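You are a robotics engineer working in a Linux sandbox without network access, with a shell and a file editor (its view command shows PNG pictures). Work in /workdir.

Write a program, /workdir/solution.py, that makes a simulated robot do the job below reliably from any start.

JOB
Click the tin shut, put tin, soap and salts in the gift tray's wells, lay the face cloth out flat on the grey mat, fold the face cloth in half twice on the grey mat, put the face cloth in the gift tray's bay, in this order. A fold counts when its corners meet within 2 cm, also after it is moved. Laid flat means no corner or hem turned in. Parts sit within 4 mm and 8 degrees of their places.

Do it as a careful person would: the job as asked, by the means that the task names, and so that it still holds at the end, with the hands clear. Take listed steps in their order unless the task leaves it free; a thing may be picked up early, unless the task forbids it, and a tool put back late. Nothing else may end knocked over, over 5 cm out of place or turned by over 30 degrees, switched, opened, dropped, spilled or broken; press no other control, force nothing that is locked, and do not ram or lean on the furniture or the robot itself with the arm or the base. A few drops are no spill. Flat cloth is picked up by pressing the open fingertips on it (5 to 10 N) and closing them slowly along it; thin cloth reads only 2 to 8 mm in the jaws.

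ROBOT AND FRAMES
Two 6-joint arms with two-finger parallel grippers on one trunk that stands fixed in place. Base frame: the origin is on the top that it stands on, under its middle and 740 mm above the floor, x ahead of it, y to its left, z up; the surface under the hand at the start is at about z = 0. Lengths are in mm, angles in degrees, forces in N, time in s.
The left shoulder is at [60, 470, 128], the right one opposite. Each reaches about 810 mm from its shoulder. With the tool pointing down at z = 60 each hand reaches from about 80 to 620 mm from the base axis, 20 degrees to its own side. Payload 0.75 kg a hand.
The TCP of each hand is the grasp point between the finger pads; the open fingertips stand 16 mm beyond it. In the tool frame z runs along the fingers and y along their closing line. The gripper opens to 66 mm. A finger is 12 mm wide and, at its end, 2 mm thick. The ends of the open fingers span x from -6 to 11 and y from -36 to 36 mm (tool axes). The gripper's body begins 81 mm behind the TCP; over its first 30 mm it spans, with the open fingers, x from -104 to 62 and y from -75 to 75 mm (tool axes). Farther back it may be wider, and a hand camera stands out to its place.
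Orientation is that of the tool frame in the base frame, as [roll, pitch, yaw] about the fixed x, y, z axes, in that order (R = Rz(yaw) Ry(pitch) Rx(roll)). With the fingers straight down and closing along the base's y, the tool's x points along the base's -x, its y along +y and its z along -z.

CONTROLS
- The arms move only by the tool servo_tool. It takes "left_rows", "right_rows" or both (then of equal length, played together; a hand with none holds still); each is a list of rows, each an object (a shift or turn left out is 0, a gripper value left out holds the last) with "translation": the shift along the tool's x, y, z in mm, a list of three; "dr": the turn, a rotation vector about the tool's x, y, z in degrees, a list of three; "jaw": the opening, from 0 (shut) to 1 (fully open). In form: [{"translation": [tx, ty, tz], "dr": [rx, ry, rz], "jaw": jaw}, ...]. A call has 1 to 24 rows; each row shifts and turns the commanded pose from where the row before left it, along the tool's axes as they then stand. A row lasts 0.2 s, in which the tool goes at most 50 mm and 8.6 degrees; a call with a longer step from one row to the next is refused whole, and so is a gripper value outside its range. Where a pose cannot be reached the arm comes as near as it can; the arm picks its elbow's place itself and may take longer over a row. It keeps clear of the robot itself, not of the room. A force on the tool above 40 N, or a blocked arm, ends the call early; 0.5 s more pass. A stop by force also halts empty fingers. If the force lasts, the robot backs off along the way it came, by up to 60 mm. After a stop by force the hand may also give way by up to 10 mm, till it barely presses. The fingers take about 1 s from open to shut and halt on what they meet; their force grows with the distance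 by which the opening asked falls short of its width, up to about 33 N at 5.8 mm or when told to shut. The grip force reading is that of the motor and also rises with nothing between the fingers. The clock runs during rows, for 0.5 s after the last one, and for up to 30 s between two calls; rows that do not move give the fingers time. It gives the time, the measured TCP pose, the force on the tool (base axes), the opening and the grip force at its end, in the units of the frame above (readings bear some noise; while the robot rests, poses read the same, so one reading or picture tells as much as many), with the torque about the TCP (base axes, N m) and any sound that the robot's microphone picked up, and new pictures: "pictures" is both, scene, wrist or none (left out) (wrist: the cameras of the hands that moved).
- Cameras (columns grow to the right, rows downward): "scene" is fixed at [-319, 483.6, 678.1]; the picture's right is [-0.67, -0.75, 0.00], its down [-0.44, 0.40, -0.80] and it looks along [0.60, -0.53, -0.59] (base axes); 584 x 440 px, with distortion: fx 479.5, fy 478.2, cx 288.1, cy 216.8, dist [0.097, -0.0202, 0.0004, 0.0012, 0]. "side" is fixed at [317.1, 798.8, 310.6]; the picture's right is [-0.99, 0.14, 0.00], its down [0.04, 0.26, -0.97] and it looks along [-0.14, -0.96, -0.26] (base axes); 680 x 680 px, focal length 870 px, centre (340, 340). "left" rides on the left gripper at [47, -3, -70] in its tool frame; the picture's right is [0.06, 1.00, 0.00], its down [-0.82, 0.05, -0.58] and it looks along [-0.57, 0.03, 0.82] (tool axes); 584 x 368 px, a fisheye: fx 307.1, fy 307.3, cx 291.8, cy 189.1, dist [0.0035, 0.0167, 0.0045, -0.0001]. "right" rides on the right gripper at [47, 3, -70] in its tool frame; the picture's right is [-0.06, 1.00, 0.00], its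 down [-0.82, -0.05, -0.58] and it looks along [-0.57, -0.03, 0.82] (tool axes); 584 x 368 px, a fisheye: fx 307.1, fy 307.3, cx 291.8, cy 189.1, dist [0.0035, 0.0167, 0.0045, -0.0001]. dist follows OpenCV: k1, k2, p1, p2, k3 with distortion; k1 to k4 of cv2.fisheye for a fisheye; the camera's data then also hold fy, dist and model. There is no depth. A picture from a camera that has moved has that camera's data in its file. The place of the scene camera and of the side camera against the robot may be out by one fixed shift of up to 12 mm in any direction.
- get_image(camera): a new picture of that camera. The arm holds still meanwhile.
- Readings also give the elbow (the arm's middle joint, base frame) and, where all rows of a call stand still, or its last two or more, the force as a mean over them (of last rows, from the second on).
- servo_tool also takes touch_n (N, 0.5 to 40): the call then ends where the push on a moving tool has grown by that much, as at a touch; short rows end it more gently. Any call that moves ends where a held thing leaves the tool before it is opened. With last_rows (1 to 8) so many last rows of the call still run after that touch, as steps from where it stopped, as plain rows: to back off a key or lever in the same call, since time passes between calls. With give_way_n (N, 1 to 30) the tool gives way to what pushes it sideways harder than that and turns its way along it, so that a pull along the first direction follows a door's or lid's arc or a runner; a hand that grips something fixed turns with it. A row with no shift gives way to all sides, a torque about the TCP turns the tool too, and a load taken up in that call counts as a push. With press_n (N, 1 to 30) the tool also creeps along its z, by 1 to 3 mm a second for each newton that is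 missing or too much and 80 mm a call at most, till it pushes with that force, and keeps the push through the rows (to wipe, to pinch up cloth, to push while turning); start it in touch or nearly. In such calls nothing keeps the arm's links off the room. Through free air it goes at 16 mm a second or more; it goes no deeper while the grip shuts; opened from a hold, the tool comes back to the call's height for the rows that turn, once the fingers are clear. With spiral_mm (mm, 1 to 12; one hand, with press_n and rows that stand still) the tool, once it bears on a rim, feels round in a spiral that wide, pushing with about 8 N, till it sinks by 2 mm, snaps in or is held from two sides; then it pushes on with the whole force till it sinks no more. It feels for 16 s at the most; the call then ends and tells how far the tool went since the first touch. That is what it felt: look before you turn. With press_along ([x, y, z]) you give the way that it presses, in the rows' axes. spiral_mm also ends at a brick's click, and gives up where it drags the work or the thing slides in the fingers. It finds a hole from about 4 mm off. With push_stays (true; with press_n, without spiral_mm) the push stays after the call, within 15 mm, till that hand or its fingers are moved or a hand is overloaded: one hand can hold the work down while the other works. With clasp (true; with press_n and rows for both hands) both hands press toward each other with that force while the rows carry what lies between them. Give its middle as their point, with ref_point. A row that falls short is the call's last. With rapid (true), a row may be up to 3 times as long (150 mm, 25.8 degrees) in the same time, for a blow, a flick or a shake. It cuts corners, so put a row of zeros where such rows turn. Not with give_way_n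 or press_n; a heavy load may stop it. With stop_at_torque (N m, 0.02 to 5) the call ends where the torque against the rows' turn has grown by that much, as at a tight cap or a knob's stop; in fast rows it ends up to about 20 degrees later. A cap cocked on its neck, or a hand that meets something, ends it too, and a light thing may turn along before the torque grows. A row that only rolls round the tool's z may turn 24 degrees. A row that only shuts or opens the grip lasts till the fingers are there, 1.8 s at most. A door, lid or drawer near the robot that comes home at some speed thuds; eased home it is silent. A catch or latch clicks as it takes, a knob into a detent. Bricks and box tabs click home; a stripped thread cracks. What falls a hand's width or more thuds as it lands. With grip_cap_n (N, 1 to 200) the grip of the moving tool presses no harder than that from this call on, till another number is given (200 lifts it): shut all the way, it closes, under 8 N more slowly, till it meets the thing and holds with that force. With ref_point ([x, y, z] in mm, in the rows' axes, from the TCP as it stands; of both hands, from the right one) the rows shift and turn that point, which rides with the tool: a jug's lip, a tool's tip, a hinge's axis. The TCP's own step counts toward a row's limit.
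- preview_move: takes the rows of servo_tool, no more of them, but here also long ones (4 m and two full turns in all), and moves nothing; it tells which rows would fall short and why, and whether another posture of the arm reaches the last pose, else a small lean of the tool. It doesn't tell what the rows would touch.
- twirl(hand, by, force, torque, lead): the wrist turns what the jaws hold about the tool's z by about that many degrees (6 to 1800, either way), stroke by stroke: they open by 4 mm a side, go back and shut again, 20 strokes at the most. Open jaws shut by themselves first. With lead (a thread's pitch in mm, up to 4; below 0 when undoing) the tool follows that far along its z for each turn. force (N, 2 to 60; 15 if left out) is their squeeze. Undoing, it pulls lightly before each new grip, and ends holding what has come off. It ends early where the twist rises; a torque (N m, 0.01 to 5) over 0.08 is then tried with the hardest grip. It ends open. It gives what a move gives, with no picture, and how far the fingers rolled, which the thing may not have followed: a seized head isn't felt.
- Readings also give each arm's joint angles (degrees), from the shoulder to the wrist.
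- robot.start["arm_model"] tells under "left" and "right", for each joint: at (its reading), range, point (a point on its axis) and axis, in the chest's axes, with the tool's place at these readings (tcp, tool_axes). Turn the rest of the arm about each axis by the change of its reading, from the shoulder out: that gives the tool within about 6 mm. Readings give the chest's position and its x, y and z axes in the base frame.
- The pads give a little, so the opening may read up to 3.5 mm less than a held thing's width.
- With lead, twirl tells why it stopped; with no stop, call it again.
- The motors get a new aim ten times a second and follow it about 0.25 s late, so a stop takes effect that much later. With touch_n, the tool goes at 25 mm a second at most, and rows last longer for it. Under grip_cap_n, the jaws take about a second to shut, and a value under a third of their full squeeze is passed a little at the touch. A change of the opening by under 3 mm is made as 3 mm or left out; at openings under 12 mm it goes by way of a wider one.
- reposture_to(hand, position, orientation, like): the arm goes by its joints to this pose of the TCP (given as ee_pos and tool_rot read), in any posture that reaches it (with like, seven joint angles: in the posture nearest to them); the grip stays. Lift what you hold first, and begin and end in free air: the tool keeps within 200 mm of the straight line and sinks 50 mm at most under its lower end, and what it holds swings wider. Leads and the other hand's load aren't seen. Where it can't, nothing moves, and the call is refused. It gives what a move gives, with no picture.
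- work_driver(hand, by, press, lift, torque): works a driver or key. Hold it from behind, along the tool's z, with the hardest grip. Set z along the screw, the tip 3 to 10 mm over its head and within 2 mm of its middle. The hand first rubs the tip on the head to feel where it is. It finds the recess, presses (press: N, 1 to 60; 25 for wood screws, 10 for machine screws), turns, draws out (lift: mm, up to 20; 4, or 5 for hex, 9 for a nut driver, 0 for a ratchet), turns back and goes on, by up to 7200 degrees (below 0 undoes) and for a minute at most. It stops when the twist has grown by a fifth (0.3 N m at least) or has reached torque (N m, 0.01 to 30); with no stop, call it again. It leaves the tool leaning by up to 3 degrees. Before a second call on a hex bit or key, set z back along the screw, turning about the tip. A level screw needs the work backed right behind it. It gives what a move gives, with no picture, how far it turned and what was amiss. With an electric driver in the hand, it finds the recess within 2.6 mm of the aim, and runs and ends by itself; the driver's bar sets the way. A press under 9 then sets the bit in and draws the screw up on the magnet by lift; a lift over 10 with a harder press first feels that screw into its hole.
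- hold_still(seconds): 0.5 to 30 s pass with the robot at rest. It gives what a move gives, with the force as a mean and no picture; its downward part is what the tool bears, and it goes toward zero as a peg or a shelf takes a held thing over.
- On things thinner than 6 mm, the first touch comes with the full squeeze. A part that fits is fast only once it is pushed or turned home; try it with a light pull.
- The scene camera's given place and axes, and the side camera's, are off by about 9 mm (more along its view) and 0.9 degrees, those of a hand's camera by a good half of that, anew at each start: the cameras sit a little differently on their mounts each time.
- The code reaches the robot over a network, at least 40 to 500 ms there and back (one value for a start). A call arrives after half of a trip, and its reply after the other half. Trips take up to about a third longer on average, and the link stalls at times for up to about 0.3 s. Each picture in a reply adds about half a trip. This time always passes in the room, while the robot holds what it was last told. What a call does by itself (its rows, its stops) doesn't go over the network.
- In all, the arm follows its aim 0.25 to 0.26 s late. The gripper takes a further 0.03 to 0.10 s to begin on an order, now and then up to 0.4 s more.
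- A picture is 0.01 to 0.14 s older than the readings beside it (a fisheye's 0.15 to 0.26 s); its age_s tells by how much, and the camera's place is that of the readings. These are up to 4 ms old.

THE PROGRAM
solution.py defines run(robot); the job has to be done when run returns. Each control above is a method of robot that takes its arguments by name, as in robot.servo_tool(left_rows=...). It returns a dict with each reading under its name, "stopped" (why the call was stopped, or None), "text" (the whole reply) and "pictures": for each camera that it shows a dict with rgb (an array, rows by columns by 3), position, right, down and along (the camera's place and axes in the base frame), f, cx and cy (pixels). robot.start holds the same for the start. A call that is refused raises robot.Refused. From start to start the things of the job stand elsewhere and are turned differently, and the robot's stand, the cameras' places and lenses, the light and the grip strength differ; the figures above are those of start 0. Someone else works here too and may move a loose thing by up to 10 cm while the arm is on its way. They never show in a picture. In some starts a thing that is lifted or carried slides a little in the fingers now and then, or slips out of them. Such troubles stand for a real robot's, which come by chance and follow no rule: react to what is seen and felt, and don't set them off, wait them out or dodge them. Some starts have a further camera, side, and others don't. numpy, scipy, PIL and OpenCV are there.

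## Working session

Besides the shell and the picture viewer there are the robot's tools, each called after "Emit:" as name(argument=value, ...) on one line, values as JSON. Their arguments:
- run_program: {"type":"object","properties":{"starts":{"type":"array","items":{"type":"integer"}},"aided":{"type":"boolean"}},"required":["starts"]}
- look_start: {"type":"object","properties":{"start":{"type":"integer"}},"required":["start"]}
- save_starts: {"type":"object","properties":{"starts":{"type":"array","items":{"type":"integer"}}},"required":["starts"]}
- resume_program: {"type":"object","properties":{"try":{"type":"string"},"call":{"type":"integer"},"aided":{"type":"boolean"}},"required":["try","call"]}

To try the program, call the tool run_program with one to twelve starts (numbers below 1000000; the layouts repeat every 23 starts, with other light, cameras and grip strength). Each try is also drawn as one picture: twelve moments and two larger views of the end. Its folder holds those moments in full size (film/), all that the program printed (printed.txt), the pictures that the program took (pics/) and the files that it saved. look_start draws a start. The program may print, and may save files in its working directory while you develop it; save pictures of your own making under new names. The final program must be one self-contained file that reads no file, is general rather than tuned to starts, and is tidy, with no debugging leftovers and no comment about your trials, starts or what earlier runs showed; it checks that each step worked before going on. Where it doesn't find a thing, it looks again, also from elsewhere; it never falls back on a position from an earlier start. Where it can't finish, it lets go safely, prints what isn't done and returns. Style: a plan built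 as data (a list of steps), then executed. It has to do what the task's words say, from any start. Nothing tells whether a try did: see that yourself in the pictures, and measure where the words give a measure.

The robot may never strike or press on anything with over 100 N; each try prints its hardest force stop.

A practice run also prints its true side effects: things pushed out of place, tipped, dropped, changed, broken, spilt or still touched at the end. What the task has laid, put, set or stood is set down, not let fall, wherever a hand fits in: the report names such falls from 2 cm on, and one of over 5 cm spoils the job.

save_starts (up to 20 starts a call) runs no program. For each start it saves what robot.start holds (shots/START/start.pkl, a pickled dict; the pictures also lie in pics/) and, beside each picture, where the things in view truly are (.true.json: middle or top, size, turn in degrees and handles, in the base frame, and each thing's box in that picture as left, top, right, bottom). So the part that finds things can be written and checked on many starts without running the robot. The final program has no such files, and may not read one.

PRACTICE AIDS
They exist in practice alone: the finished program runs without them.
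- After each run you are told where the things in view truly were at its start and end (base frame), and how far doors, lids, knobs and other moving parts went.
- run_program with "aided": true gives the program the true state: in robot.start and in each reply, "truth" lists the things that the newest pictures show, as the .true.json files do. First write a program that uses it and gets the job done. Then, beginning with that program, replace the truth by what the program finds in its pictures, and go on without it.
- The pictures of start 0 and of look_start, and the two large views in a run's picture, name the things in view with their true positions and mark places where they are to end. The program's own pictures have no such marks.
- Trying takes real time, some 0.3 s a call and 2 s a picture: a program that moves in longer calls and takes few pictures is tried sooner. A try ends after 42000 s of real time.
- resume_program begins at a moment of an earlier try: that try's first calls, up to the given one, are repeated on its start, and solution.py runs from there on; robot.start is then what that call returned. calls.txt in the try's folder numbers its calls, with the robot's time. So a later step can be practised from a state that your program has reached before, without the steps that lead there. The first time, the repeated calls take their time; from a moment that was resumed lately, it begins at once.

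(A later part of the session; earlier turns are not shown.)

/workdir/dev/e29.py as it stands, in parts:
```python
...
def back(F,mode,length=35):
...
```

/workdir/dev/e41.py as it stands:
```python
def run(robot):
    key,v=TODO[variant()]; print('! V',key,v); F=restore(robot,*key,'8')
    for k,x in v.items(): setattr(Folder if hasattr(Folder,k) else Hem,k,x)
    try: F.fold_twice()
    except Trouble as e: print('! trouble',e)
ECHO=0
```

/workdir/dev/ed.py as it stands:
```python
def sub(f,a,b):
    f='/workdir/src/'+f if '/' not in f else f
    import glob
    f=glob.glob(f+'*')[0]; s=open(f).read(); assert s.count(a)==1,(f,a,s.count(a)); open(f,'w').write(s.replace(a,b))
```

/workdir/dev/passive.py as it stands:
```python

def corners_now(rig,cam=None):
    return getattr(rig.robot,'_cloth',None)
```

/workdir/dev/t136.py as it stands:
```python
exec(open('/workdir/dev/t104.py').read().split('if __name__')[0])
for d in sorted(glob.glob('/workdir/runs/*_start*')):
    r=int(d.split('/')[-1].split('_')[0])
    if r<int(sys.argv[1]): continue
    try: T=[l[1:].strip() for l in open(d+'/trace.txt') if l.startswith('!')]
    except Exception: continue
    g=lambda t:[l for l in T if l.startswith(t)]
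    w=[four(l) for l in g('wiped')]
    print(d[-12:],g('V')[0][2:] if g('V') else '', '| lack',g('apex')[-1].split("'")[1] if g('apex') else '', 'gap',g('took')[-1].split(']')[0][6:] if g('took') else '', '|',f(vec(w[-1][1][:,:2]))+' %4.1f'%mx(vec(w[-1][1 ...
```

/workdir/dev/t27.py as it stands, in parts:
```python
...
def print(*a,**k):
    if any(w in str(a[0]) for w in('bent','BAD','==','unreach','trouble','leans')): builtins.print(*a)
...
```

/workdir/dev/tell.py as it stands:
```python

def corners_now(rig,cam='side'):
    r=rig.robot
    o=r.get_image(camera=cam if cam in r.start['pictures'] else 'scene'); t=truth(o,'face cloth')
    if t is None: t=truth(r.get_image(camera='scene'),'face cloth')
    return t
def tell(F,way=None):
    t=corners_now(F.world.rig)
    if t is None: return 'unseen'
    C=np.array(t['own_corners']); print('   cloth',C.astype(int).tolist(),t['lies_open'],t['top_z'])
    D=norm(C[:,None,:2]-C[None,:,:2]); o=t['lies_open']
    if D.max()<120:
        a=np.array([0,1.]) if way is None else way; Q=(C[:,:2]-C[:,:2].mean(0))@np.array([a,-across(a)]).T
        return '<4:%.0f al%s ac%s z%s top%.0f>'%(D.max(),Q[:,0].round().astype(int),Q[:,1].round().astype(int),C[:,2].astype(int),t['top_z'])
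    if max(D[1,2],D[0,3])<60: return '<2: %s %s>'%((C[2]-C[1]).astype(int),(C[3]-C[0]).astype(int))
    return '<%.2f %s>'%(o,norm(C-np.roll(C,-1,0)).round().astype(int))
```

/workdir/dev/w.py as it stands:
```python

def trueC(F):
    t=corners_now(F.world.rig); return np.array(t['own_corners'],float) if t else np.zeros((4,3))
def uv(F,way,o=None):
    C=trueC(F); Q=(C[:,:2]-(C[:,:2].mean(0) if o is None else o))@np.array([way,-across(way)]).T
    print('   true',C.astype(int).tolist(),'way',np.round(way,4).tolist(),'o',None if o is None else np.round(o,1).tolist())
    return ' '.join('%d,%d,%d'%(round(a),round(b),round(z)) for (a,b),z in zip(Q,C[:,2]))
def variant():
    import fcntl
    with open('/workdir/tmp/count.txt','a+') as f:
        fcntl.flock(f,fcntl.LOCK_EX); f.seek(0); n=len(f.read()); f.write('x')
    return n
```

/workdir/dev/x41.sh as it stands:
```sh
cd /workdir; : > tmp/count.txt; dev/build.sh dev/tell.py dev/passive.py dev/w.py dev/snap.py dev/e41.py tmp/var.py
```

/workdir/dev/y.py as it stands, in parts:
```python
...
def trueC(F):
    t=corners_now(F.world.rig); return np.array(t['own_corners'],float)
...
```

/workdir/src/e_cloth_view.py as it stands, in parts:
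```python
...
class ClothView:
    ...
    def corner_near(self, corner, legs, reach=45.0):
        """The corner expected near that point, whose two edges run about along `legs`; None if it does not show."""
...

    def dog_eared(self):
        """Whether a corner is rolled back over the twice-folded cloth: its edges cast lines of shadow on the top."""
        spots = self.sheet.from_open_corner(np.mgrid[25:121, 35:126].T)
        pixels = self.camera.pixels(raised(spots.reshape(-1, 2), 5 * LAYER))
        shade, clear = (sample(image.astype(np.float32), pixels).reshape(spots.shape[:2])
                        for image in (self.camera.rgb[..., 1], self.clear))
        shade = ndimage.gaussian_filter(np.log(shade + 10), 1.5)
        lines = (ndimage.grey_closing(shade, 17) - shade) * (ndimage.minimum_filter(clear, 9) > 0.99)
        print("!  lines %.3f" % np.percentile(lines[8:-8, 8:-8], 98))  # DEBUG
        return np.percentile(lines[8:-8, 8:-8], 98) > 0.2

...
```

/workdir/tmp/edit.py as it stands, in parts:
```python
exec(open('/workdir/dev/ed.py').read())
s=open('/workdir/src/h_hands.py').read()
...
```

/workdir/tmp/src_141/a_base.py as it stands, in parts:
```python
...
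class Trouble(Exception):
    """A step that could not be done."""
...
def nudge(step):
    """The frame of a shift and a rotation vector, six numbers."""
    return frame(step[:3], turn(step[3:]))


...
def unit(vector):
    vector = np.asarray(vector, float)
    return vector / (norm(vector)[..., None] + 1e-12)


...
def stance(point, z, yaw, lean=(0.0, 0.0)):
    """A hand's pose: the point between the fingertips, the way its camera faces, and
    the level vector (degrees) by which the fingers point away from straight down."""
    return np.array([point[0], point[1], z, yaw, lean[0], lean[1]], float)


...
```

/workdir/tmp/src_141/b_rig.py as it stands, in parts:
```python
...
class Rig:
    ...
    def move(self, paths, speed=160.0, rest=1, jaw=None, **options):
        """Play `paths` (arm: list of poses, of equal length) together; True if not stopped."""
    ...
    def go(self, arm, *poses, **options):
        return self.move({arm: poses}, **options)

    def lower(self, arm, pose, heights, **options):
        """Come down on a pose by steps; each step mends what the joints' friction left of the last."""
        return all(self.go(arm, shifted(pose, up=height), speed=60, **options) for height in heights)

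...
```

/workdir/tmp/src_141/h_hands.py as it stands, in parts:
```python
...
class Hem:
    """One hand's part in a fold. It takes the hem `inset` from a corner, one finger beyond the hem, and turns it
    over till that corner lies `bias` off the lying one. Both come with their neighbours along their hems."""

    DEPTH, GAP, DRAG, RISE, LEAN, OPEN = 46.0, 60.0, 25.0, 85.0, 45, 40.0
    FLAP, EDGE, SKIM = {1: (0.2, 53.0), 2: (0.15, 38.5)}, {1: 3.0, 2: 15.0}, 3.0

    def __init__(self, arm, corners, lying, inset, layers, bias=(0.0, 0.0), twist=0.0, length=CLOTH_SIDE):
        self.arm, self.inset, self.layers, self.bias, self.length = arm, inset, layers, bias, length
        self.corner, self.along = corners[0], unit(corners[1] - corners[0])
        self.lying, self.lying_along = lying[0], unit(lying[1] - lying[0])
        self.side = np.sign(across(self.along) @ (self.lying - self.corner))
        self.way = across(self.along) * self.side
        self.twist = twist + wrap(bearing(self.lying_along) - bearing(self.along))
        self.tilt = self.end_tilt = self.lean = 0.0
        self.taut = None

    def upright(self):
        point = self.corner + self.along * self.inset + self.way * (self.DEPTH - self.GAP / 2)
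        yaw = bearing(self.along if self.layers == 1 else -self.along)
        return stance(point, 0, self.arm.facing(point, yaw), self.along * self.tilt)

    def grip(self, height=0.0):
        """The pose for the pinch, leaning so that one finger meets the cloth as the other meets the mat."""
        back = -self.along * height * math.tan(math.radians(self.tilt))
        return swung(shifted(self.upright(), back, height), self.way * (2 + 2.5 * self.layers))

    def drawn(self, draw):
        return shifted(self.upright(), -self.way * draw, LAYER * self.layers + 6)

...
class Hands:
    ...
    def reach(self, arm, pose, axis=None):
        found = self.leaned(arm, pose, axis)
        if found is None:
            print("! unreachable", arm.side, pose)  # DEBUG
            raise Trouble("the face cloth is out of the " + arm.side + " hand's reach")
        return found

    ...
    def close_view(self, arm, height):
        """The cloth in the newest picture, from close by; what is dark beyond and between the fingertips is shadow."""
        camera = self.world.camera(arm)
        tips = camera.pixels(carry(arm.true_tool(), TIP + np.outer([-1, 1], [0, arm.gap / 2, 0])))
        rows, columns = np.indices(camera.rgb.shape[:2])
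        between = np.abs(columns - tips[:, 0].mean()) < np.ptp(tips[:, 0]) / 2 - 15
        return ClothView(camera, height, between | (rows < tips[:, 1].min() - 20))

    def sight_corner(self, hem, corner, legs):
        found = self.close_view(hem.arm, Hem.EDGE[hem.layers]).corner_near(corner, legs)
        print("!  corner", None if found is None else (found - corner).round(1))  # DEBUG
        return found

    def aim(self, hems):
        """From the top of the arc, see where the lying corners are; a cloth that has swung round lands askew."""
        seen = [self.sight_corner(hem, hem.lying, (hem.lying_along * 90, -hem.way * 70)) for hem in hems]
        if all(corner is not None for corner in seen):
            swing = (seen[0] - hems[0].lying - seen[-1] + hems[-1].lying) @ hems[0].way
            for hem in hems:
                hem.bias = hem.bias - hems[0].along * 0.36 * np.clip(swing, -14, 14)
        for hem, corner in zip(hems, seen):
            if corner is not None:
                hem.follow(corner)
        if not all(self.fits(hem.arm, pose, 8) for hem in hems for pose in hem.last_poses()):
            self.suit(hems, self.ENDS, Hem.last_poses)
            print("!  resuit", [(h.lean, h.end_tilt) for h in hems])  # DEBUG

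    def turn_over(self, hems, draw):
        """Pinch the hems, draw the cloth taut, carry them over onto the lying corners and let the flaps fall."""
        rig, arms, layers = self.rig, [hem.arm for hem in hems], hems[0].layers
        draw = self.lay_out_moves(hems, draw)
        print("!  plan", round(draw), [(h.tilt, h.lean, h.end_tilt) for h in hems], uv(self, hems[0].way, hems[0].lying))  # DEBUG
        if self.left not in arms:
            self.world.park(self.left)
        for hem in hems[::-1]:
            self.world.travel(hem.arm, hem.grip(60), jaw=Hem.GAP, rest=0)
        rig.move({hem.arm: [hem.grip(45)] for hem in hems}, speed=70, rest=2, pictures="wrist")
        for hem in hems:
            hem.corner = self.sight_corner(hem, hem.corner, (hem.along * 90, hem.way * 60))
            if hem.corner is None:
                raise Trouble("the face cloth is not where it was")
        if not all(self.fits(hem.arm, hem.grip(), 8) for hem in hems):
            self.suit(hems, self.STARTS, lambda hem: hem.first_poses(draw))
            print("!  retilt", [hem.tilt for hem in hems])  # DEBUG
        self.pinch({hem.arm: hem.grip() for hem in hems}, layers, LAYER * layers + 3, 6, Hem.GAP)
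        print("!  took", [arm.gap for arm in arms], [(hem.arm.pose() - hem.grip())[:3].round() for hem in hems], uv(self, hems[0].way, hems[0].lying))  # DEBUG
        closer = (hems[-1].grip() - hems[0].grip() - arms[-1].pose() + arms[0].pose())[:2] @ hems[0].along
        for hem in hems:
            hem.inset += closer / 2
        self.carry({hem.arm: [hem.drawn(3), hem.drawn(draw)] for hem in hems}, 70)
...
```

```bash
cd /workdir; python3 - <<'E'
exec(open('/workdir/dev/ed.py').read())
sub('e_', '''    def dog_eared(self):''', '''    def notch(self, corner, legs):
        """The step in the outline at a corner of two layers: its sizes along the two legs."""
        local = (self.outline - corner) @ unit(legs).T
        local = local[np.abs(local).max(1) < 35]
        first, second = (local[np.argmin(local @ weights)] for weights in ((1, 4), (4, 1)))
        return (first - second) * [1, -1]

    def dog_eared(self):''')
sub('h_', '''    def sight_corner(self, hem, corner, legs):
        found = self.close_view(hem.arm, Hem.EDGE[hem.layers]).corner_near(corner, legs)
        print("!  corner", None if found is None else (found - corner).round(1))  # DEBUG
        return found
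''', '''    def size_up(self, hems):
        """See from just above where the corners to be taken are, and how their layers lie on each other."""
        self.rig.move({hem.arm: [hem.grip(45)] for hem in hems}, speed=70, rest=2, jaw=Hem.GAP, pictures="wrist")
        for hem in hems:
            view, legs = self.close_view(hem.arm, Hem.EDGE[hem.layers]), (hem.along * 90, hem.way * 60)
            C = trueC(self); before = hem.corner  # DEBUG
            hem.corner = view.corner_near(hem.corner, legs)
            if hem.corner is None:
                raise Trouble("the face cloth is not where it was")
            print("!  corner", (hem.corner - before).round(1))  # DEBUG
            if hem.layers > 1:
                hem.overhang, hem.skew = view.notch(hem.corner, legs) * [1, 0.8] + Hem.PARALLAX
                print("!  notch D %.1f s %.1f true %.1f %.1f" % (hem.overhang, hem.skew, (C[0, :2] - C[1, :2]) @ hem.along, (C[1, :2] - C[0, :2]) @ hem.way), uv(self, hem.way, hem.lying))  # DEBUG

    def trim(self, hem):
        """Nudge back an upper layer that overhangs the lower one too far."""
        before = hem.overhang
        poses = [self.reach(hem.arm, pose, hem.along) for pose in hem.nudge()]
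        self.rig.go(hem.arm, poses[0], speed=80, rest=2, jaw=0)
        if self.rig.lower(hem.arm, poses[1], (8, 0), rest=0):
            self.rig.go(hem.arm, *poses[2:], speed=25, rest=0)
        self.size_up([hem])
        hem.bias = hem.bias + hem.along * (before - hem.overhang) / 2
''')
sub('h_', '''        seen = [self.sight_corner(hem, hem.lying, (hem.lying_along * 90, -hem.way * 70)) for hem in hems]
''', '''        seen = [self.close_view(hem.arm, Hem.EDGE[hem.layers]).corner_near(
            hem.lying, (hem.lying_along * 90, -hem.way * 70)) for hem in hems]
        for h, c in zip(hems, seen): print("!  corner", None if c is None else (c - h.lying).round(1))  # DEBUG
''')
sub('h_', '''        rig.move({hem.arm: [hem.grip(45)] for hem in hems}, speed=70, rest=2, pictures="wrist")
        for hem in hems:
            hem.corner = self.sight_corner(hem, hem.corner, (hem.along * 90, hem.way * 60))
            if hem.corner is None:
                raise Trouble("the face cloth is not where it was")
''', '''        self.size_up(hems)
        if hems[0].overhang > Hem.MOST_OVERHANG:
            self.trim(hems[0])
''')
sub('h_', '''        self.tilt = self.end_tilt = self.lean = 0.0
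''', '''        self.tilt = self.end_tilt = self.lean = self.overhang = self.skew = 0.0
''')
sub('h_', '''{1: 3.0, 2: 15.0}, 3.0
''', '''{1: 3.0, 2: 15.0}, 3.0
    PARALLAX, OVERHANG, MOST_OVERHANG = (-7.3, 1.1), 7.5, 11.5
''')
sub('h_', '''    def drawn(self, draw):''', '''    def nudge(self):
        """The poses by which shut fingertips push the upper layer's overhanging hem back."""
        point, push = self.corner + self.way * 30 - self.along * 8, self.overhang - self.OVERHANG
        return [stance(point + self.along * ahead, height, self.upright()[3], self.along * self.tilt)
                for ahead, height in ((-10, 40), (-10, 7), (push, 7), (push - 6, 9), (push - 6, 30))]

    def drawn(self, draw):''')
E
grep -n "def nudge" src/*.py; cat > tmp/var.py <<'E'
TODO=[((127,781),dict())]
E
dev/x41.sh
```

```text
src/a_base.py:52:def nudge(step):
src/h_hands.py:33:    def nudge(self):
```

Emit:
resume_program(try="127_start781", call=140, aided=true)

```text
start 781: the program ran to its end; ended at 418 s after 21 calls; force stops 0; side effects: none; picture: runs/151_start781/film.png
truly, at the start (base frame, mm): scrub tin middle [305.0, 185.0, 23.0], turned -144.0 degrees; soap bar middle [170.0, 205.0, 20.0], turned -152.0 degrees; bath salt tube middle [225.0, 125.0, 37.0], turned -144.0 degrees; tin lid middle [246.0, 263.0, 12.0], turned -144.0 degrees; face cloth middle [366.0, -539.0, 22.0], its own corners [[317.0, -595.0, 5.0], [410.0, -564.0, 3.0], [430.0, -412.0, 3.0], [266.0, -567.0, 4.0]], 32% lying open; grey mat top [185.0, -210.0, 0.0], turned 90.0 degrees; gift tray's bay top [233.0, 199.0, 6.0], turned -144.0 degrees; gift tray middle [257.0, 166.0, 12.0], turned -144.0 degrees; cotton bud pot middle [675.0, -480.0, 48.0], turned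 -75.0 degrees
truly, at the end (base frame, mm): scrub tin middle [373.0, 120.0, 29.0], turned -148.0 degrees; soap bar middle [313.0, 75.0, 28.0], turned -144.0 degrees; bath salt tube middle [257.0, 36.0, 37.0], turned -141.0 degrees; tin lid middle [373.0, 120.0, 44.0], turned -144.0 degrees; face cloth middle [218.0, -149.0, 12.0], its own corners [[164.0, -89.0, 23.0], [151.0, -77.0, 16.0], [155.0, -78.0, 10.0], [148.0, -86.0, 5.0]], 27% lying open; grey mat top [185.0, -210.0, 0.0], turned 90.0 degrees; gift tray's bay top [233.0, 199.0, 6.0], turned -144.0 degrees; gift tray middle [257.0, 166.0, 12.0], turned -144.0 degrees
wall 108 s |
```

```bash
cd /workdir; python3 dev/t136.py 151; cut -c1-160 runs/151_start781/trace.txt | grep -v '^   ' | sed -n 5,40p
```

```text
151_start781 (127, 781) {} | lack 42.2 gap 8.6 |  -1   6 -11  14   9   6 17.8
!  corner [-0.5 -2.4]
!  notch D 12.4 s 10.5 true 14.5 11.5 -283,17,3 -272,2,11 1,13,13 -7,4,6
#3 t379.2 w6 R [ 125.2 -280.1   54.5] F[-1. -5. -2.] g0.0/19  
#4 t380.4 w7 R [ 122.4 -279.2   31.7] F[0. 1. 4.] g0.0/20  
#5 t381.3 w7 R [ 121.5 -278.1   23.3] F[ 1. -0.  4.] g0.0/19  
#6 t383.9 w11 R [ 130.7 -279.5   46. ] F[ 0.  1. -5.] g0.0/20  
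#7 t386.0 w14 R [ 192.8 -300.3   61.3] F[ 1.  2. -3.] g60.2/0 ['right'] 
!  corner [ 1.3 -0.3]
!  notch D 13.5 s 11.4 true 14.5 11.5 -283,17,3 -272,2,11 1,13,13 -7,4,6
#8 t387.1 w15 R [ 195.1 -300.5   39.4] F[-0.  1.  4.] g60.2/0  
#9 t388.0 w16 R [ 194.6 -301.1   30.6] F[0. 1. 4.] g60.2/0  
#10 t391.8 w33 R [ 196.  -298.3   20.6] F[-0. -1. 10.] g8.6/24  
!  took [8.6] [array([1., 3., 5.])] -285,28,10 -273,7,35 -22,7,13 -30,-1,6
#11 t393.5 w44 R [ 192.5 -316.7   33.4] F[ 4.  6. -2.] g6.3/20  
!  taut [array([ 189.5, -325.1,   18. ])] -262,24,21 -249,3,46 -1,1,14 -8,-7,6
#12 t396.6 w58 R [ 196.4 -214.   122.5] F[-2. -5. -3.] g6.3/20 ['right'] 
!  corner [-9.8 -4. ]
!  apex ['42.2'] -156,33,112 -134,14,137 3,10,14 -6,3,6
#13 t399.6 w73 R [ 190.4 -112.4   60.4] F[ -2. -10.   0.] g6.1/19  
#14 t401.0 w80 R [ 189.3 -105.5   36.1] F[-1. -5.  3.] g6.1/19  
!  down [array([1., 0., 1.])] -53,26,43 -21,4,46 3,9,12 -6,3,6
#15 t402.7 w86 R [ 189.3 -105.4   35.6] F[-0. -5.  2.] g40.1/0  
!  open -14,20,40 -1,6,29 3,9,12 -6,3,6
#16 t405.9 w93 R [184.9 -79.1 109.6] F[ 2. 10. -1.] g40.1/0  
!  done -8,19,23 4,5,16 3,9,10 -6,3,5 <4:18 al[-6  5  5 -4] ac[10 -4  0 -6] z[23 16 10  5] top45>
#17 t408.4 w95 R [ 163.6 -153.5   48.4] F[-0.  2.  3.] g0.0/20  
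#18 t410.8 w100 R [163.2 -80.   41.2] F[-2. -8. -0.] g0.0/20  
#19 t412.9 w103 R [161.6 -79.7  75.1] F[ 1.  1. -6.] g65.4/0  
!  wiped -8,19,23 4,5,16 3,9,10 -6,3,5 <4:18 al[-6  5  5 -4] ac[10 -4  0 -6] z[23 16 10  5] top45>
#20 t415.5 w105 R [ 220.2 -137.6  220.9] F[2. 8. 3.] g65.4/0 ['right'] 
#21 t418.3 w108 R [ 221.2 -138.6  220.8] F[ 2.  2. -1.] g0.0/20 ['right'] 
!  square [140. 136. 148. 137.] 4.5
```

```bash
cd /workdir && ls src dev tmp | head -150 && wc -l src/* && cat dev/x41.sh && cat tmp/var.py
```

```text
dev:
addrun.py
build.sh
cals.json
cals.py
dry.py
e1.py
e10.py
e11.py
e12.py
e13.py
e14.py
e15.py
e16.py
e17.py
e18.py
e19.py
e2.py
e20.py
e21.py
e22.py
e23.py
e24.py
e25.py
e26.py
e27.py
e28.py
e29.py
e3.py
e30.py
e31.py
e32.py
e33.py
e34.py
e35.py
e36.py
e37.py
e38.py
e39.py
e4.py
e40.py
e41.py
e42.py
e5.py
e6.py
e7.py
e8.py
e9.py
ed.py
ends.py
final.sh
geo.py
kin.py
lib.py
logwrap.py
matfit.py
mkcal.py
mkrs.py
mont.py
montage.py
passive.py
pbuild.sh
pics.py
rp.py
rs.py
seq.py
snap.py
stage.py
sum.py
t1.py
t10.py
t100.py
t101.py
t102.py
t103.py
t104.py
t105.py
t106.py
t107.py
t108.py
t109.py
t11.py
t110.py
t111.py
t112.py
t113.py
t114.py
t115.py
t116.py
t117.py
t118.py
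t119.py
t12.py
t120.py
t121.py
t122.py
t123.py
t124.py
t125.py
t126.py
t127.py
t128.py
t129.py
t13.py
t130.py
t131.py
t132.py
t133.py
t134.py
t135.py
t136.py
t137.py
t138.py
t139.py
t14.py
t140.py
t141.py
t142.py
t143.py
t144.py
t145.py
t146.py
t15.py
t16.py
t17.py
t18.py
t19.py
t2.py
t20.py
t21.py
t22.py
t23.py
t24.py
t25.py
t26.py
t27.py
t28.py
t29.py
t3.py
t30.py
t31.py
t32.py
t33.py
t34.py
t35.py
t36.py
t37.py
t38.py
t39.py
t4.py
   299 src/a_base.py
    95 src/b_rig.py
   229 src/c_edges.py
   252 src/d_world.py
   204 src/e_cloth_view.py
   149 src/f_parts_view.py
   395 src/g_packer.py
   399 src/h_hands.py
   342 src/i_folder.py
    62 src/z_plan.py
  2426 total
cd /workdir; : > tmp/count.txt; dev/build.sh dev/tell.py dev/passive.py dev/w.py dev/snap.py dev/e41.py tmp/var.py
TODO=[((127,781),dict())]
```

```bash
cd /workdir && cat src/h_hands.py
```

```text
# ---------------------------------------------------------------- cloth moves

class Hem:
    """One hand's part in a fold. It takes the hem `inset` from a corner, one finger beyond the hem, and turns it
    over till that corner lies `bias` off the lying one. Both come with their neighbours along their hems."""

    DEPTH, GAP, DRAG, RISE, LEAN, OPEN = 46.0, 60.0, 25.0, 85.0, 45, 40.0
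    FLAP, EDGE, SKIM = {1: (0.2, 53.0), 2: (0.15, 38.5)}, {1: 3.0, 2: 15.0}, 3.0
    PARALLAX, OVERHANG, MOST_OVERHANG = (-7.3, 1.1), 7.5, 11.5

    def __init__(self, arm, corners, lying, inset, layers, bias=(0.0, 0.0), twist=0.0, length=CLOTH_SIDE):
        self.arm, self.inset, self.layers, self.bias, self.length = arm, inset, layers, bias, length
        self.corner, self.along = corners[0], unit(corners[1] - corners[0])
        self.lying, self.lying_along = lying[0], unit(lying[1] - lying[0])
        self.side = np.sign(across(self.along) @ (self.lying - self.corner))
        self.way = across(self.along) * self.side
        self.twist = twist + wrap(bearing(self.lying_along) - bearing(self.along))
        self.tilt = self.end_tilt = self.lean = self.overhang = self.skew = 0.0
        self.taut = None

    def upright(self):
        point = self.corner + self.along * self.inset + self.way * (self.DEPTH - self.GAP / 2)
        yaw = bearing(self.along if self.layers == 1 else -self.along)
        return stance(point, 0, self.arm.facing(point, yaw), self.along * self.tilt)

    def grip(self, height=0.0):
        """The pose for the pinch, leaning so that one finger meets the cloth as the other meets the mat."""
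        back = -self.along * height * math.tan(math.radians(self.tilt))
        return swung(shifted(self.upright(), back, height), self.way * (2 + 2.5 * self.layers))

    def nudge(self):
        """The poses by which shut fingertips push the upper layer's overhanging hem back."""
        point, push = self.corner + self.way * 30 - self.along * 8, self.overhang - self.OVERHANG
        return [stance(point + self.along * ahead, height, self.upright()[3], self.along * self.tilt)
                for ahead, height in ((-10, 40), (-10, 7), (push, 7), (push - 6, 9), (push - 6, 30))]

    def drawn(self, draw):
        return shifted(self.upright(), -self.way * draw, LAYER * self.layers + 6)

    def follow(self, corner):
        """Take the lying corner where it is seen. A strip that one hand draws has swung about that hand."""
        if self.layers > 1:
            swing = (self.lying - corner) @ self.along / ((corner - self.taut[:2]) @ self.way)
            self.twist += self.side * math.degrees(swing)
        self.lying = corner

    def end(self):
        """Where to let go. The flap in the jaws grows with what the taut cloth lacks of its length."""
        flap = np.polyval(self.FLAP[self.layers], self.length - (self.lying - self.taut[:2]) @ self.way)
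        along = heading(bearing(self.along) + self.twist)
        point = self.lying + self.bias + along * self.inset - across(along) * self.side * flap
        height = LAYER * (self.layers + 1) + self.OPEN / 2 * math.sin(math.radians(self.lean))
        return stance(point, height, self.taut[3] + self.twist, along * self.end_tilt)

    def arc(self, tenths):
        """Poses along the way over. At the top the fingers keep out of the camera's line to the lying corner;
        then they come to lean so that the flap falls forward."""
        end, aside = self.end(), -self.along * (4 + self.end_tilt / 2) * (self.layers > 1)
        return [swung(self.taut + (end - self.taut) * (1 - math.cos(angle)) / 2
                      + np.r_[0, 0, self.RISE, 0, aside] * math.sin(angle),
                      -self.way * self.lean * np.clip(angle - math.pi / 2, 0, 1))
                for angle in np.multiply(tenths, math.pi / 10)]

    def release(self):
        """The poses by which the open fingers draw out from under the flap."""
        end = self.arc([10])[0]
        out = end - np.r_[50 * tool_frame(end)[:3, 2], 0, 0, 0]
        return [out, swung(shifted(out, up=30), self.way * self.lean)]

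    def wipe(self):
        """The poses by which shut fingertips sweep over the flap, just above it, to push out what stands in a ridge."""
        along, end = heading(bearing(self.along) + self.twist), self.end()
        point = self.lying + self.bias + along * 25
        return [np.r_[point - across(along) * self.side * back, 2 * LAYER * self.layers + up, end[3:]]
                for back, up in ((85, 35), (85, self.SKIM + 5), (80, self.SKIM), (10, self.SKIM), (10, 40))]

    def trial(self, changes):
        other = copy.copy(self)
        vars(other).update(changes)
        return other

    def first_poses(self, draw):
        return [shifted(self.drawn(draw), up=35), self.drawn(draw), self.grip(), self.grip(60)]

    def last_poses(self):
        return self.release() + self.arc((10, 9, 8, 6, 4, 2)) + self.wipe()[::3] * (self.layers > 1)

    def after(self, draw):
        """The hem as it should be after that draw."""
        return self.trial({"taut": self.drawn(draw), "lying": self.lying - self.way * (draw + self.DRAG)})


class Scoop:
    """A hand that leans low, works one finger under the folded cloth's open corner along `way`, and lifts it."""

    LEAN, SHUTTING_LEANS, CARRYING_LEAN, GAP = 55.0, (35, 40, 45, 50), 13.0, 50.0
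    RUN_UP, DEPTH, SWAY = 13.0, 38.0, 11.0
    LIFTING = ((3, 60, 0.85), (0, 110, 0.55), (-20, 165, 0.25), (-60, 212, 0.0))

    def __init__(self, arm, corner, way):
        self.arm, self.corner, self.way = arm, corner, way
        self.yaw = arm.facing(corner, bearing(way) - 90)
        self.shutting_lean = self.LEAN

    def at(self, depth, height=0.0, lean=LEAN):
        """The pose that has the lower fingertip that far in from the corner and that high over the mat."""
        ahead, up = (self.GAP / 2 + 2) * heading(lean)
        return stance(self.corner + self.way * (depth + ahead), height + up, self.yaw, self.way * lean)

    def sawing(self, height):
        """The poses by which the finger goes in, swaying, so that it does not drag the lowest layer along."""
        depths = np.r_[np.arange(2 - self.RUN_UP, -2, 3), np.arange(-2, self.DEPTH, 1.5)]
        return [shifted(self.at(depth, height), across(self.way) * self.SWAY * (-1) ** index)
                for index, depth in enumerate(depths)] + [self.at(self.DEPTH, height)]

    def rearing(self, height):
        """The poses by which the finger bends the corner up. Held nearly as they will be let go, the layers do not
        shear when they are laid down."""
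        return [self.at(self.DEPTH, height + (self.LEAN - lean) / 5, lean)
                for lean in np.linspace(self.LEAN, self.shutting_lean, 5)[1:]]

    def lift(self):
        """The poses by which the hand comes upright as the cloth leaves the mat."""
        return [stance(self.at(self.DEPTH + ahead, 0, self.shutting_lean), height, self.yaw,
                       self.way * np.interp(share, [0, 1], [self.CARRYING_LEAN, self.shutting_lean]))
                for ahead, height, share in self.LIFTING]

    def poses(self):
        return [self.at(-self.RUN_UP), self.at(-self.RUN_UP, 50), self.at(self.DEPTH + 10)]


class Hands:
    """The ways of looking at, sliding, pinching and laying cloth."""

    VIEWS = ((470, 150, -20), (520, -150, -20), (520, 90, -20), (540, -90, -20), (540, 0, -20))
    LEAST_GAP = {1: 2.5, 2: 5.2, 4: 7.5}  # by the number of layers in the jaws
    STARTS = [{"tilt": tilt} for tilt in sorted(range(-36, 37, 4), key=abs)]
    ENDS = [{"lean": lean, "end_tilt": tilt}
            for lean in range(Hem.LEAN, -1, -5) for tilt in sorted(range(-24, 25, 4), key=abs)]

    def __init__(self, world):
        self.world, self.rig = world, world.rig
        self.left, self.right = world.arms

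    def glance(self, arm, point, distance, twist, tilt, height):
        """The cloth in two pictures from one pose, the fingers open and shut, each filling in the other."""
        self.world.park(self.left if arm is self.right else self.right)
        camera = self.world.look(arm, point, distance, twist, tilt, 25)
        if camera is None:
            return None
        self.rig.stay([arm], 6, jaw=0, pictures="wrist")
        shut = self.world.camera(arm)
        darker = cv2.GaussianBlur(brightness(camera.rgb) - brightness(shut.rgb), (0, 0), 1.5) > 30
        hidden = ndimage.binary_dilation(ndimage.binary_opening(darker, iterations=2), iterations=4)
        shut.rgb = np.where(hidden[..., None], camera.rgb, shut.rgb)
        return ClothView(shut, height)

    def view(self, arm, point, height=CLOTH_HEIGHT, scale=1.0):
        """The most complete view that can be had of the cloth near a point; None if it does not show."""
        best = None
        for distance, twist, tilt in self.VIEWS:
            view = self.glance(arm, point, distance * scale, twist, tilt, height)
            if view is None or view.area < 3000:
                if best is None and view is not None:
                    return None
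                continue
            print("   view", view.middle, "area %.2f" % (view.area / CLOTH_SIDE ** 2), "open %.2f" % view.open.mean())  # DEBUG
            best = view if best is None or view.open.mean() > best.open.mean() else best
            if view.whole:
                break
            point = view.middle
        return best

    def fits(self, arm, pose, room=20):
        return self.world.headroom(pose) > 0.3 * room and self.world.can_stand(arm, pose, room)

    def leaned(self, arm, pose, axis=None, most=45):
        """The pose with the least added lean that suits the arm, along `axis` if given; None if there is none."""
        ways = [heading(arm.outward(pose) + more) for more in (0, 45, -45, 90, -90, 135, -135, 180)]
        for lean in range(0, most + 1, 3):
            for way in (ways if axis is None else [axis, -axis])[:None if lean else 1]:
                candidate = pose + np.r_[0, 0, 0, 0, way * lean]
                if self.fits(arm, candidate):
                    return candidate
        return None

    def reach(self, arm, pose, axis=None):
        found = self.leaned(arm, pose, axis)
        if found is None:
            print("! unreachable", arm.side, pose)  # DEBUG
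            raise Trouble("the face cloth is out of the " + arm.side + " hand's reach")
        return found

    def come_down(self, poses, gap, height):
        """Bring the fingertips from above to `height` over their poses."""
        if len(poses) == 1:
            self.world.park(self.left if self.right in poses else self.right)
        return all(self.world.travel(arm, self.reach(arm, shifted(pose, up=60)), jaw=gap, rest=0)
                   for arm, pose in sorted(poses.items(), key=lambda item: item[0] is self.left)) and all(
            self.rig.move({arm: [shifted(pose, up=up)] for arm, pose in poses.items()}, speed=70, rest=0)
            for up in (height + 8, height))

    def rise(self, arms):
        paths = {}
        for arm in arms:
            above = shifted(arm.goal, up=50)
            suited = self.leaned(arm, above) if self.fits(arm, arm.goal) else None
            paths[arm] = [above if suited is None else suited]
        self.rig.move(paths, speed=120, rest=0)

    def slide(self, strokes, force=4.0, height=9):
        """Press shut fingertips on the cloth and draw it along; `strokes` gives each arm's line of points."""
        for apart in (8, 16, 24, 32):
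            paths = {}
            for arm, points in strokes.items():
                side = 1 if arm is self.right else -1
                poses = [stance(point, 0, 90 * side, (-6, apart * side)) if len(strokes) > 1
                         else stance(point, 0, arm.outward(np.mean(points, 0))) for point in points]
                paths[arm] = np.array([self.reach(arm, pose) for pose in poses])
            if len(paths) == 1 or min(room_between(*poses) for poses in zip(*paths.values())) > 15:
                break
        else:
            raise Trouble("the hands have no room side by side")
        if self.come_down({arm: path[0] for arm, path in paths.items()}, 0, height):
            run = np.r_[0, np.cumsum(np.max([norm(np.diff(path[:, :2], axis=0)) for path in paths.values()], 0) + 1)]
            marks = np.r_[np.linspace(0, run[-1], int(np.clip(run[-1] / 18, 3, 16)) + 1)[1:], run[-1]]
            self.rig.play({arm: [None] * 7 + [shifted(np.array([np.interp(mark, run, values) for values in path.T]),
                                                      up=height) for mark in marks]
                           for arm, path in paths.items()}, press_n=force)
        self.rise(strokes)

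    def stroke(self, arm, lines, lean=0):
        """Pass shut fingertips along each line of points in space, without pressing."""
        for line in lines:
            way = unit(line[-1, :2] - line[0, :2])
            poses = [self.reach(arm, stance(point, point[2], arm.outward(line[0]), way * lean)) for point in line]
            self.world.travel(arm, shifted(poses[0], up=30), height=line[0, 2] + 30, jaw=0, rest=0)
            if self.rig.lower(arm, poses[0], (8, 0), rest=0):
                self.rig.go(arm, *poses[1:], speed=45)
            self.rise([arm])
            print("!  stroked", tell(self, getattr(self, "way", None)), trueC(self)[2, :2].round())  # DEBUG

    def pinch(self, grips, layers, height, force, gap):
        """Press the open fingertips down from `height` over their poses and close them slowly on all the layers."""
        down = np.mean([-tool_frame(pose)[2, :3] for pose in grips.values()], 0)
        if all(self.rig.move({arm: [shifted(pose, up=up)] for arm, pose in grips.items()}, speed=70, rest=0)
               for up in (height + 9, height)):
            for still in (7, 3, 3):
                gaps = {arm: min(arm.gap, gap) * np.r_[np.ones(still), 2 / 3, 1 / 3, 0] for arm in grips}
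                if self.rig.stay(grips, still + 4, jaw=gaps, press_n=force, press_along=unit(down).tolist()):
                    break
        if not self.holds(grips, layers):
            raise Trouble("the face cloth was not caught in all its layers")

    def scoop_up(self, scoop):
        """Feel for the mat, work the finger along it under all four layers and shut the jaws; else draw out again."""
        rig, arm, start = self.rig, scoop.arm, scoop.at(-scoop.RUN_UP)
        scoop.shutting_lean = next((lean for lean in scoop.SHUTTING_LEANS
                                    if self.fits(arm, scoop.at(scoop.DEPTH + 10, 0, lean))), scoop.LEAN)
        self.world.park(self.right)
        self.world.travel(arm, shifted(start, up=50), height=150, jaw=scoop.GAP, rest=0)
        C0 = trueC(self)  # DEBUG
        if rig.lower(arm, start, (12, 3), rest=0):
            rig.stay([arm], 5, press_n=2, press_along=(-tool_frame(start)[2, :3]).tolist())
            skim = arm.pose()[2] - start[2] - 1.5
            if rig.go(arm, *scoop.sawing(skim), speed=120) and rig.go(arm, *scoop.rearing(skim), speed=30):
                print("!  under %.1f" % skim, scoop.shutting_lean, ((arm.pose() - arm.goal)[:2] @ np.array([scoop.way, across(scoop.way)]).T).round(), ((C0[:, :2] - scoop.corner) @ np.array([scoop.way, across(scoop.way)]).T).round().T.tolist())  # DEBUG
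                rig.stay([arm], 4, jaw=0)
        k = (carry(arm.true_tool(), TIP) - trueC(self)) @ arm.true_tool()[:3, 2]; e = k + C0[:, :2] @ scoop.way - np.array([3, 2, 1, 0]) * 6 * math.radians(90 - scoop.shutting_lean)  # DEBUG
        print("!  took", arm.gap, k.round(), "LOSS", (e[:3].mean() - e).round())  # DEBUG
        if not self.holds([arm], 4):
            rig.stay([arm], 4, jaw=scoop.GAP)
            rig.go(arm, shifted(start, up=6), shifted(start, up=90), speed=40)
            raise Trouble("the face cloth was not caught in all its layers")

    def holds(self, arms, layers=1):
        return all(self.LEAST_GAP[layers] < arm.gap < 30 and arm.grip > 2 for arm in arms)

    def carry(self, paths, speed, **options):
        arrived = self.rig.move(paths, speed=speed, **options)
        if not self.holds(paths):
            raise Trouble("the face cloth slipped from the fingers")
        if not arrived:
            raise Trouble("the hand was held up on its way with the face cloth")

    def suit(self, hems, options, poses):
        """Give each hem one of the earliest options whose poses suit its arm and keep the hands apart."""
        fitting = []
        for hem in hems:
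            trials = ((rank, option, poses(hem.trial(option))) for rank, option in enumerate(options))
            suited = (trial for trial in trials if all(self.fits(hem.arm, pose) for pose in trial[2]))
            fitting.append(list(islice(suited, 6)))
        for choice in sorted(product(*fitting), key=lambda choice: sum(rank ** 2 for rank, _, _ in choice)):
            if len(hems) == 1 or min(map(room_between, choice[0][2], choice[1][2])) > 35:
                for hem, (_, option, _) in zip(hems, choice):
                    vars(hem).update(option)
                return True
        return False

    def lay_out_moves(self, hems, draw):
        """Tilt the hands as little, and lean them at the end as far, as may be; the draw, cut short if need be."""
        for draw in np.r_[np.arange(draw, 10, -12), 10]:
            if (self.suit(hems, self.STARTS, lambda hem: hem.first_poses(draw))
                    and self.suit(hems, self.ENDS, lambda hem: hem.after(draw).last_poses())):
                return draw
        raise Trouble("there is no room to fold the face cloth")

    def close_view(self, arm, height):
        """The cloth in the newest picture, from close by; what is dark beyond and between the fingertips is shadow."""
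        camera = self.world.camera(arm)
        tips = camera.pixels(carry(arm.true_tool(), TIP + np.outer([-1, 1], [0, arm.gap / 2, 0])))
        rows, columns = np.indices(camera.rgb.shape[:2])
        between = np.abs(columns - tips[:, 0].mean()) < np.ptp(tips[:, 0]) / 2 - 15
        return ClothView(camera, height, between | (rows < tips[:, 1].min() - 20))

    def size_up(self, hems):
        """See from just above where the corners to be taken are, and how their layers lie on each other."""
        self.rig.move({hem.arm: [hem.grip(45)] for hem in hems}, speed=70, rest=2, jaw=Hem.GAP, pictures="wrist")
        for hem in hems:
            view, legs = self.close_view(hem.arm, Hem.EDGE[hem.layers]), (hem.along * 90, hem.way * 60)
            C = trueC(self); before = hem.corner  # DEBUG
            hem.corner = view.corner_near(hem.corner, legs)
            if hem.corner is None:
                raise Trouble("the face cloth is not where it was")
            print("!  corner", (hem.corner - before).round(1))  # DEBUG
            if hem.layers > 1:
                hem.overhang, hem.skew = view.notch(hem.corner, legs) * [1, 0.8] + Hem.PARALLAX
                print("!  notch D %.1f s %.1f true %.1f %.1f" % (hem.overhang, hem.skew, (C[0, :2] - C[1, :2]) @ hem.along, (C[1, :2] - C[0, :2]) @ hem.way), uv(self, hem.way, hem.lying))  # DEBUG

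    def trim(self, hem):
        """Nudge back an upper layer that overhangs the lower one too far."""
        before = hem.overhang
        poses = [self.reach(hem.arm, pose, hem.along) for pose in hem.nudge()]
        self.rig.go(hem.arm, poses[0], speed=80, rest=2, jaw=0)
        if self.rig.lower(hem.arm, poses[1], (8, 0), rest=0):
            self.rig.go(hem.arm, *poses[2:], speed=25, rest=0)
        self.size_up([hem])
        hem.bias = hem.bias + hem.along * (before - hem.overhang) / 2

    def aim(self, hems):
        """From the top of the arc, see where the lying corners are; a cloth that has swung round lands askew."""
        seen = [self.close_view(hem.arm, Hem.EDGE[hem.layers]).corner_near(
            hem.lying, (hem.lying_along * 90, -hem.way * 70)) for hem in hems]
        for h, c in zip(hems, seen): print("!  corner", None if c is None else (c - h.lying).round(1))  # DEBUG
        if all(corner is not None for corner in seen):
            swing = (seen[0] - hems[0].lying - seen[-1] + hems[-1].lying) @ hems[0].way
            for hem in hems:
                hem.bias = hem.bias - hems[0].along * 0.36 * np.clip(swing, -14, 14)
        for hem, corner in zip(hems, seen):
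            if corner is not None:
                hem.follow(corner)
        if not all(self.fits(hem.arm, pose, 8) for hem in hems for pose in hem.last_poses()):
            self.suit(hems, self.ENDS, Hem.last_poses)
            print("!  resuit", [(h.lean, h.end_tilt) for h in hems])  # DEBUG

    def turn_over(self, hems, draw):
        """Pinch the hems, draw the cloth taut, carry them over onto the lying corners and let the flaps fall."""
        rig, arms, layers = self.rig, [hem.arm for hem in hems], hems[0].layers
        draw = self.lay_out_moves(hems, draw)
        print("!  plan", round(draw), [(h.tilt, h.lean, h.end_tilt) for h in hems], uv(self, hems[0].way, hems[0].lying))  # DEBUG
        if self.left not in arms:
            self.world.park(self.left)
        for hem in hems[::-1]:
            self.world.travel(hem.arm, hem.grip(60), jaw=Hem.GAP, rest=0)
        self.size_up(hems)
        if hems[0].overhang > Hem.MOST_OVERHANG:
            self.trim(hems[0])
        if not all(self.fits(hem.arm, hem.grip(), 8) for hem in hems):
            self.suit(hems, self.STARTS, lambda hem: hem.first_poses(draw))
            print("!  retilt", [hem.tilt for hem in hems])  # DEBUG
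        self.pinch({hem.arm: hem.grip() for hem in hems}, layers, LAYER * layers + 3, 6, Hem.GAP)
        print("!  took", [arm.gap for arm in arms], [(hem.arm.pose() - hem.grip())[:3].round() for hem in hems], uv(self, hems[0].way, hems[0].lying))  # DEBUG
        closer = (hems[-1].grip() - hems[0].grip() - arms[-1].pose() + arms[0].pose())[:2] @ hems[0].along
        for hem in hems:
            hem.inset += closer / 2
        self.carry({hem.arm: [hem.drawn(3), hem.drawn(draw)] for hem in hems}, 70)
        for hem in hems:
            hem.taut = np.r_[hem.arm.pose()[:3], hem.arm.goal[3:]]
            hem.lying = hem.lying - hem.way * (draw + Hem.DRAG)
        print("!  taut", [hem.taut[:3].round(1) for hem in hems], uv(self, hems[0].way, hems[0].lying))  # DEBUG
        self.carry({hem.arm: hem.arc(range(1, 6)) for hem in hems}, 90, rest=2, pictures="wrist")
        self.aim(hems)
        print("!  apex", ["%.1f" % (hem.length - (hem.lying - hem.taut[:2]) @ hem.way) for hem in hems], uv(self, hems[0].way, hems[0].lying))  # DEBUG
        self.carry({hem.arm: hem.arc(range(6, 10)) for hem in hems}, 80, rest=0)
        self.carry({hem.arm: hem.arc([10]) for hem in hems}, 60)
        print("!  down", [(arm.pose() - arm.goal)[:3].round() for arm in arms], uv(self, hems[0].way, hems[0].lying))  # DEBUG
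        rig.stay(arms, 3, jaw=Hem.OPEN)
        print("!  open", uv(self, hems[0].way, hems[0].lying))  # DEBUG
        rig.move({hem.arm: hem.release() for hem in hems}, speed=70, rest=2)
        print("!  done", uv(self, hems[0].way, hems[0].lying), tell(self, hems[0].way))  # DEBUG

    def wipe(self, hem):
        poses = hem.wipe()
        self.rig.go(hem.arm, *poses[:2], speed=80, jaw=0)
        self.rig.go(hem.arm, *poses[2:4], speed=50)
        self.rig.go(hem.arm, poses[4], speed=80, rest=4, jaw=FULL_GAP)
        print("!  wiped", uv(self, hem.way, hem.lying), tell(self, hem.way))  # DEBUG
```

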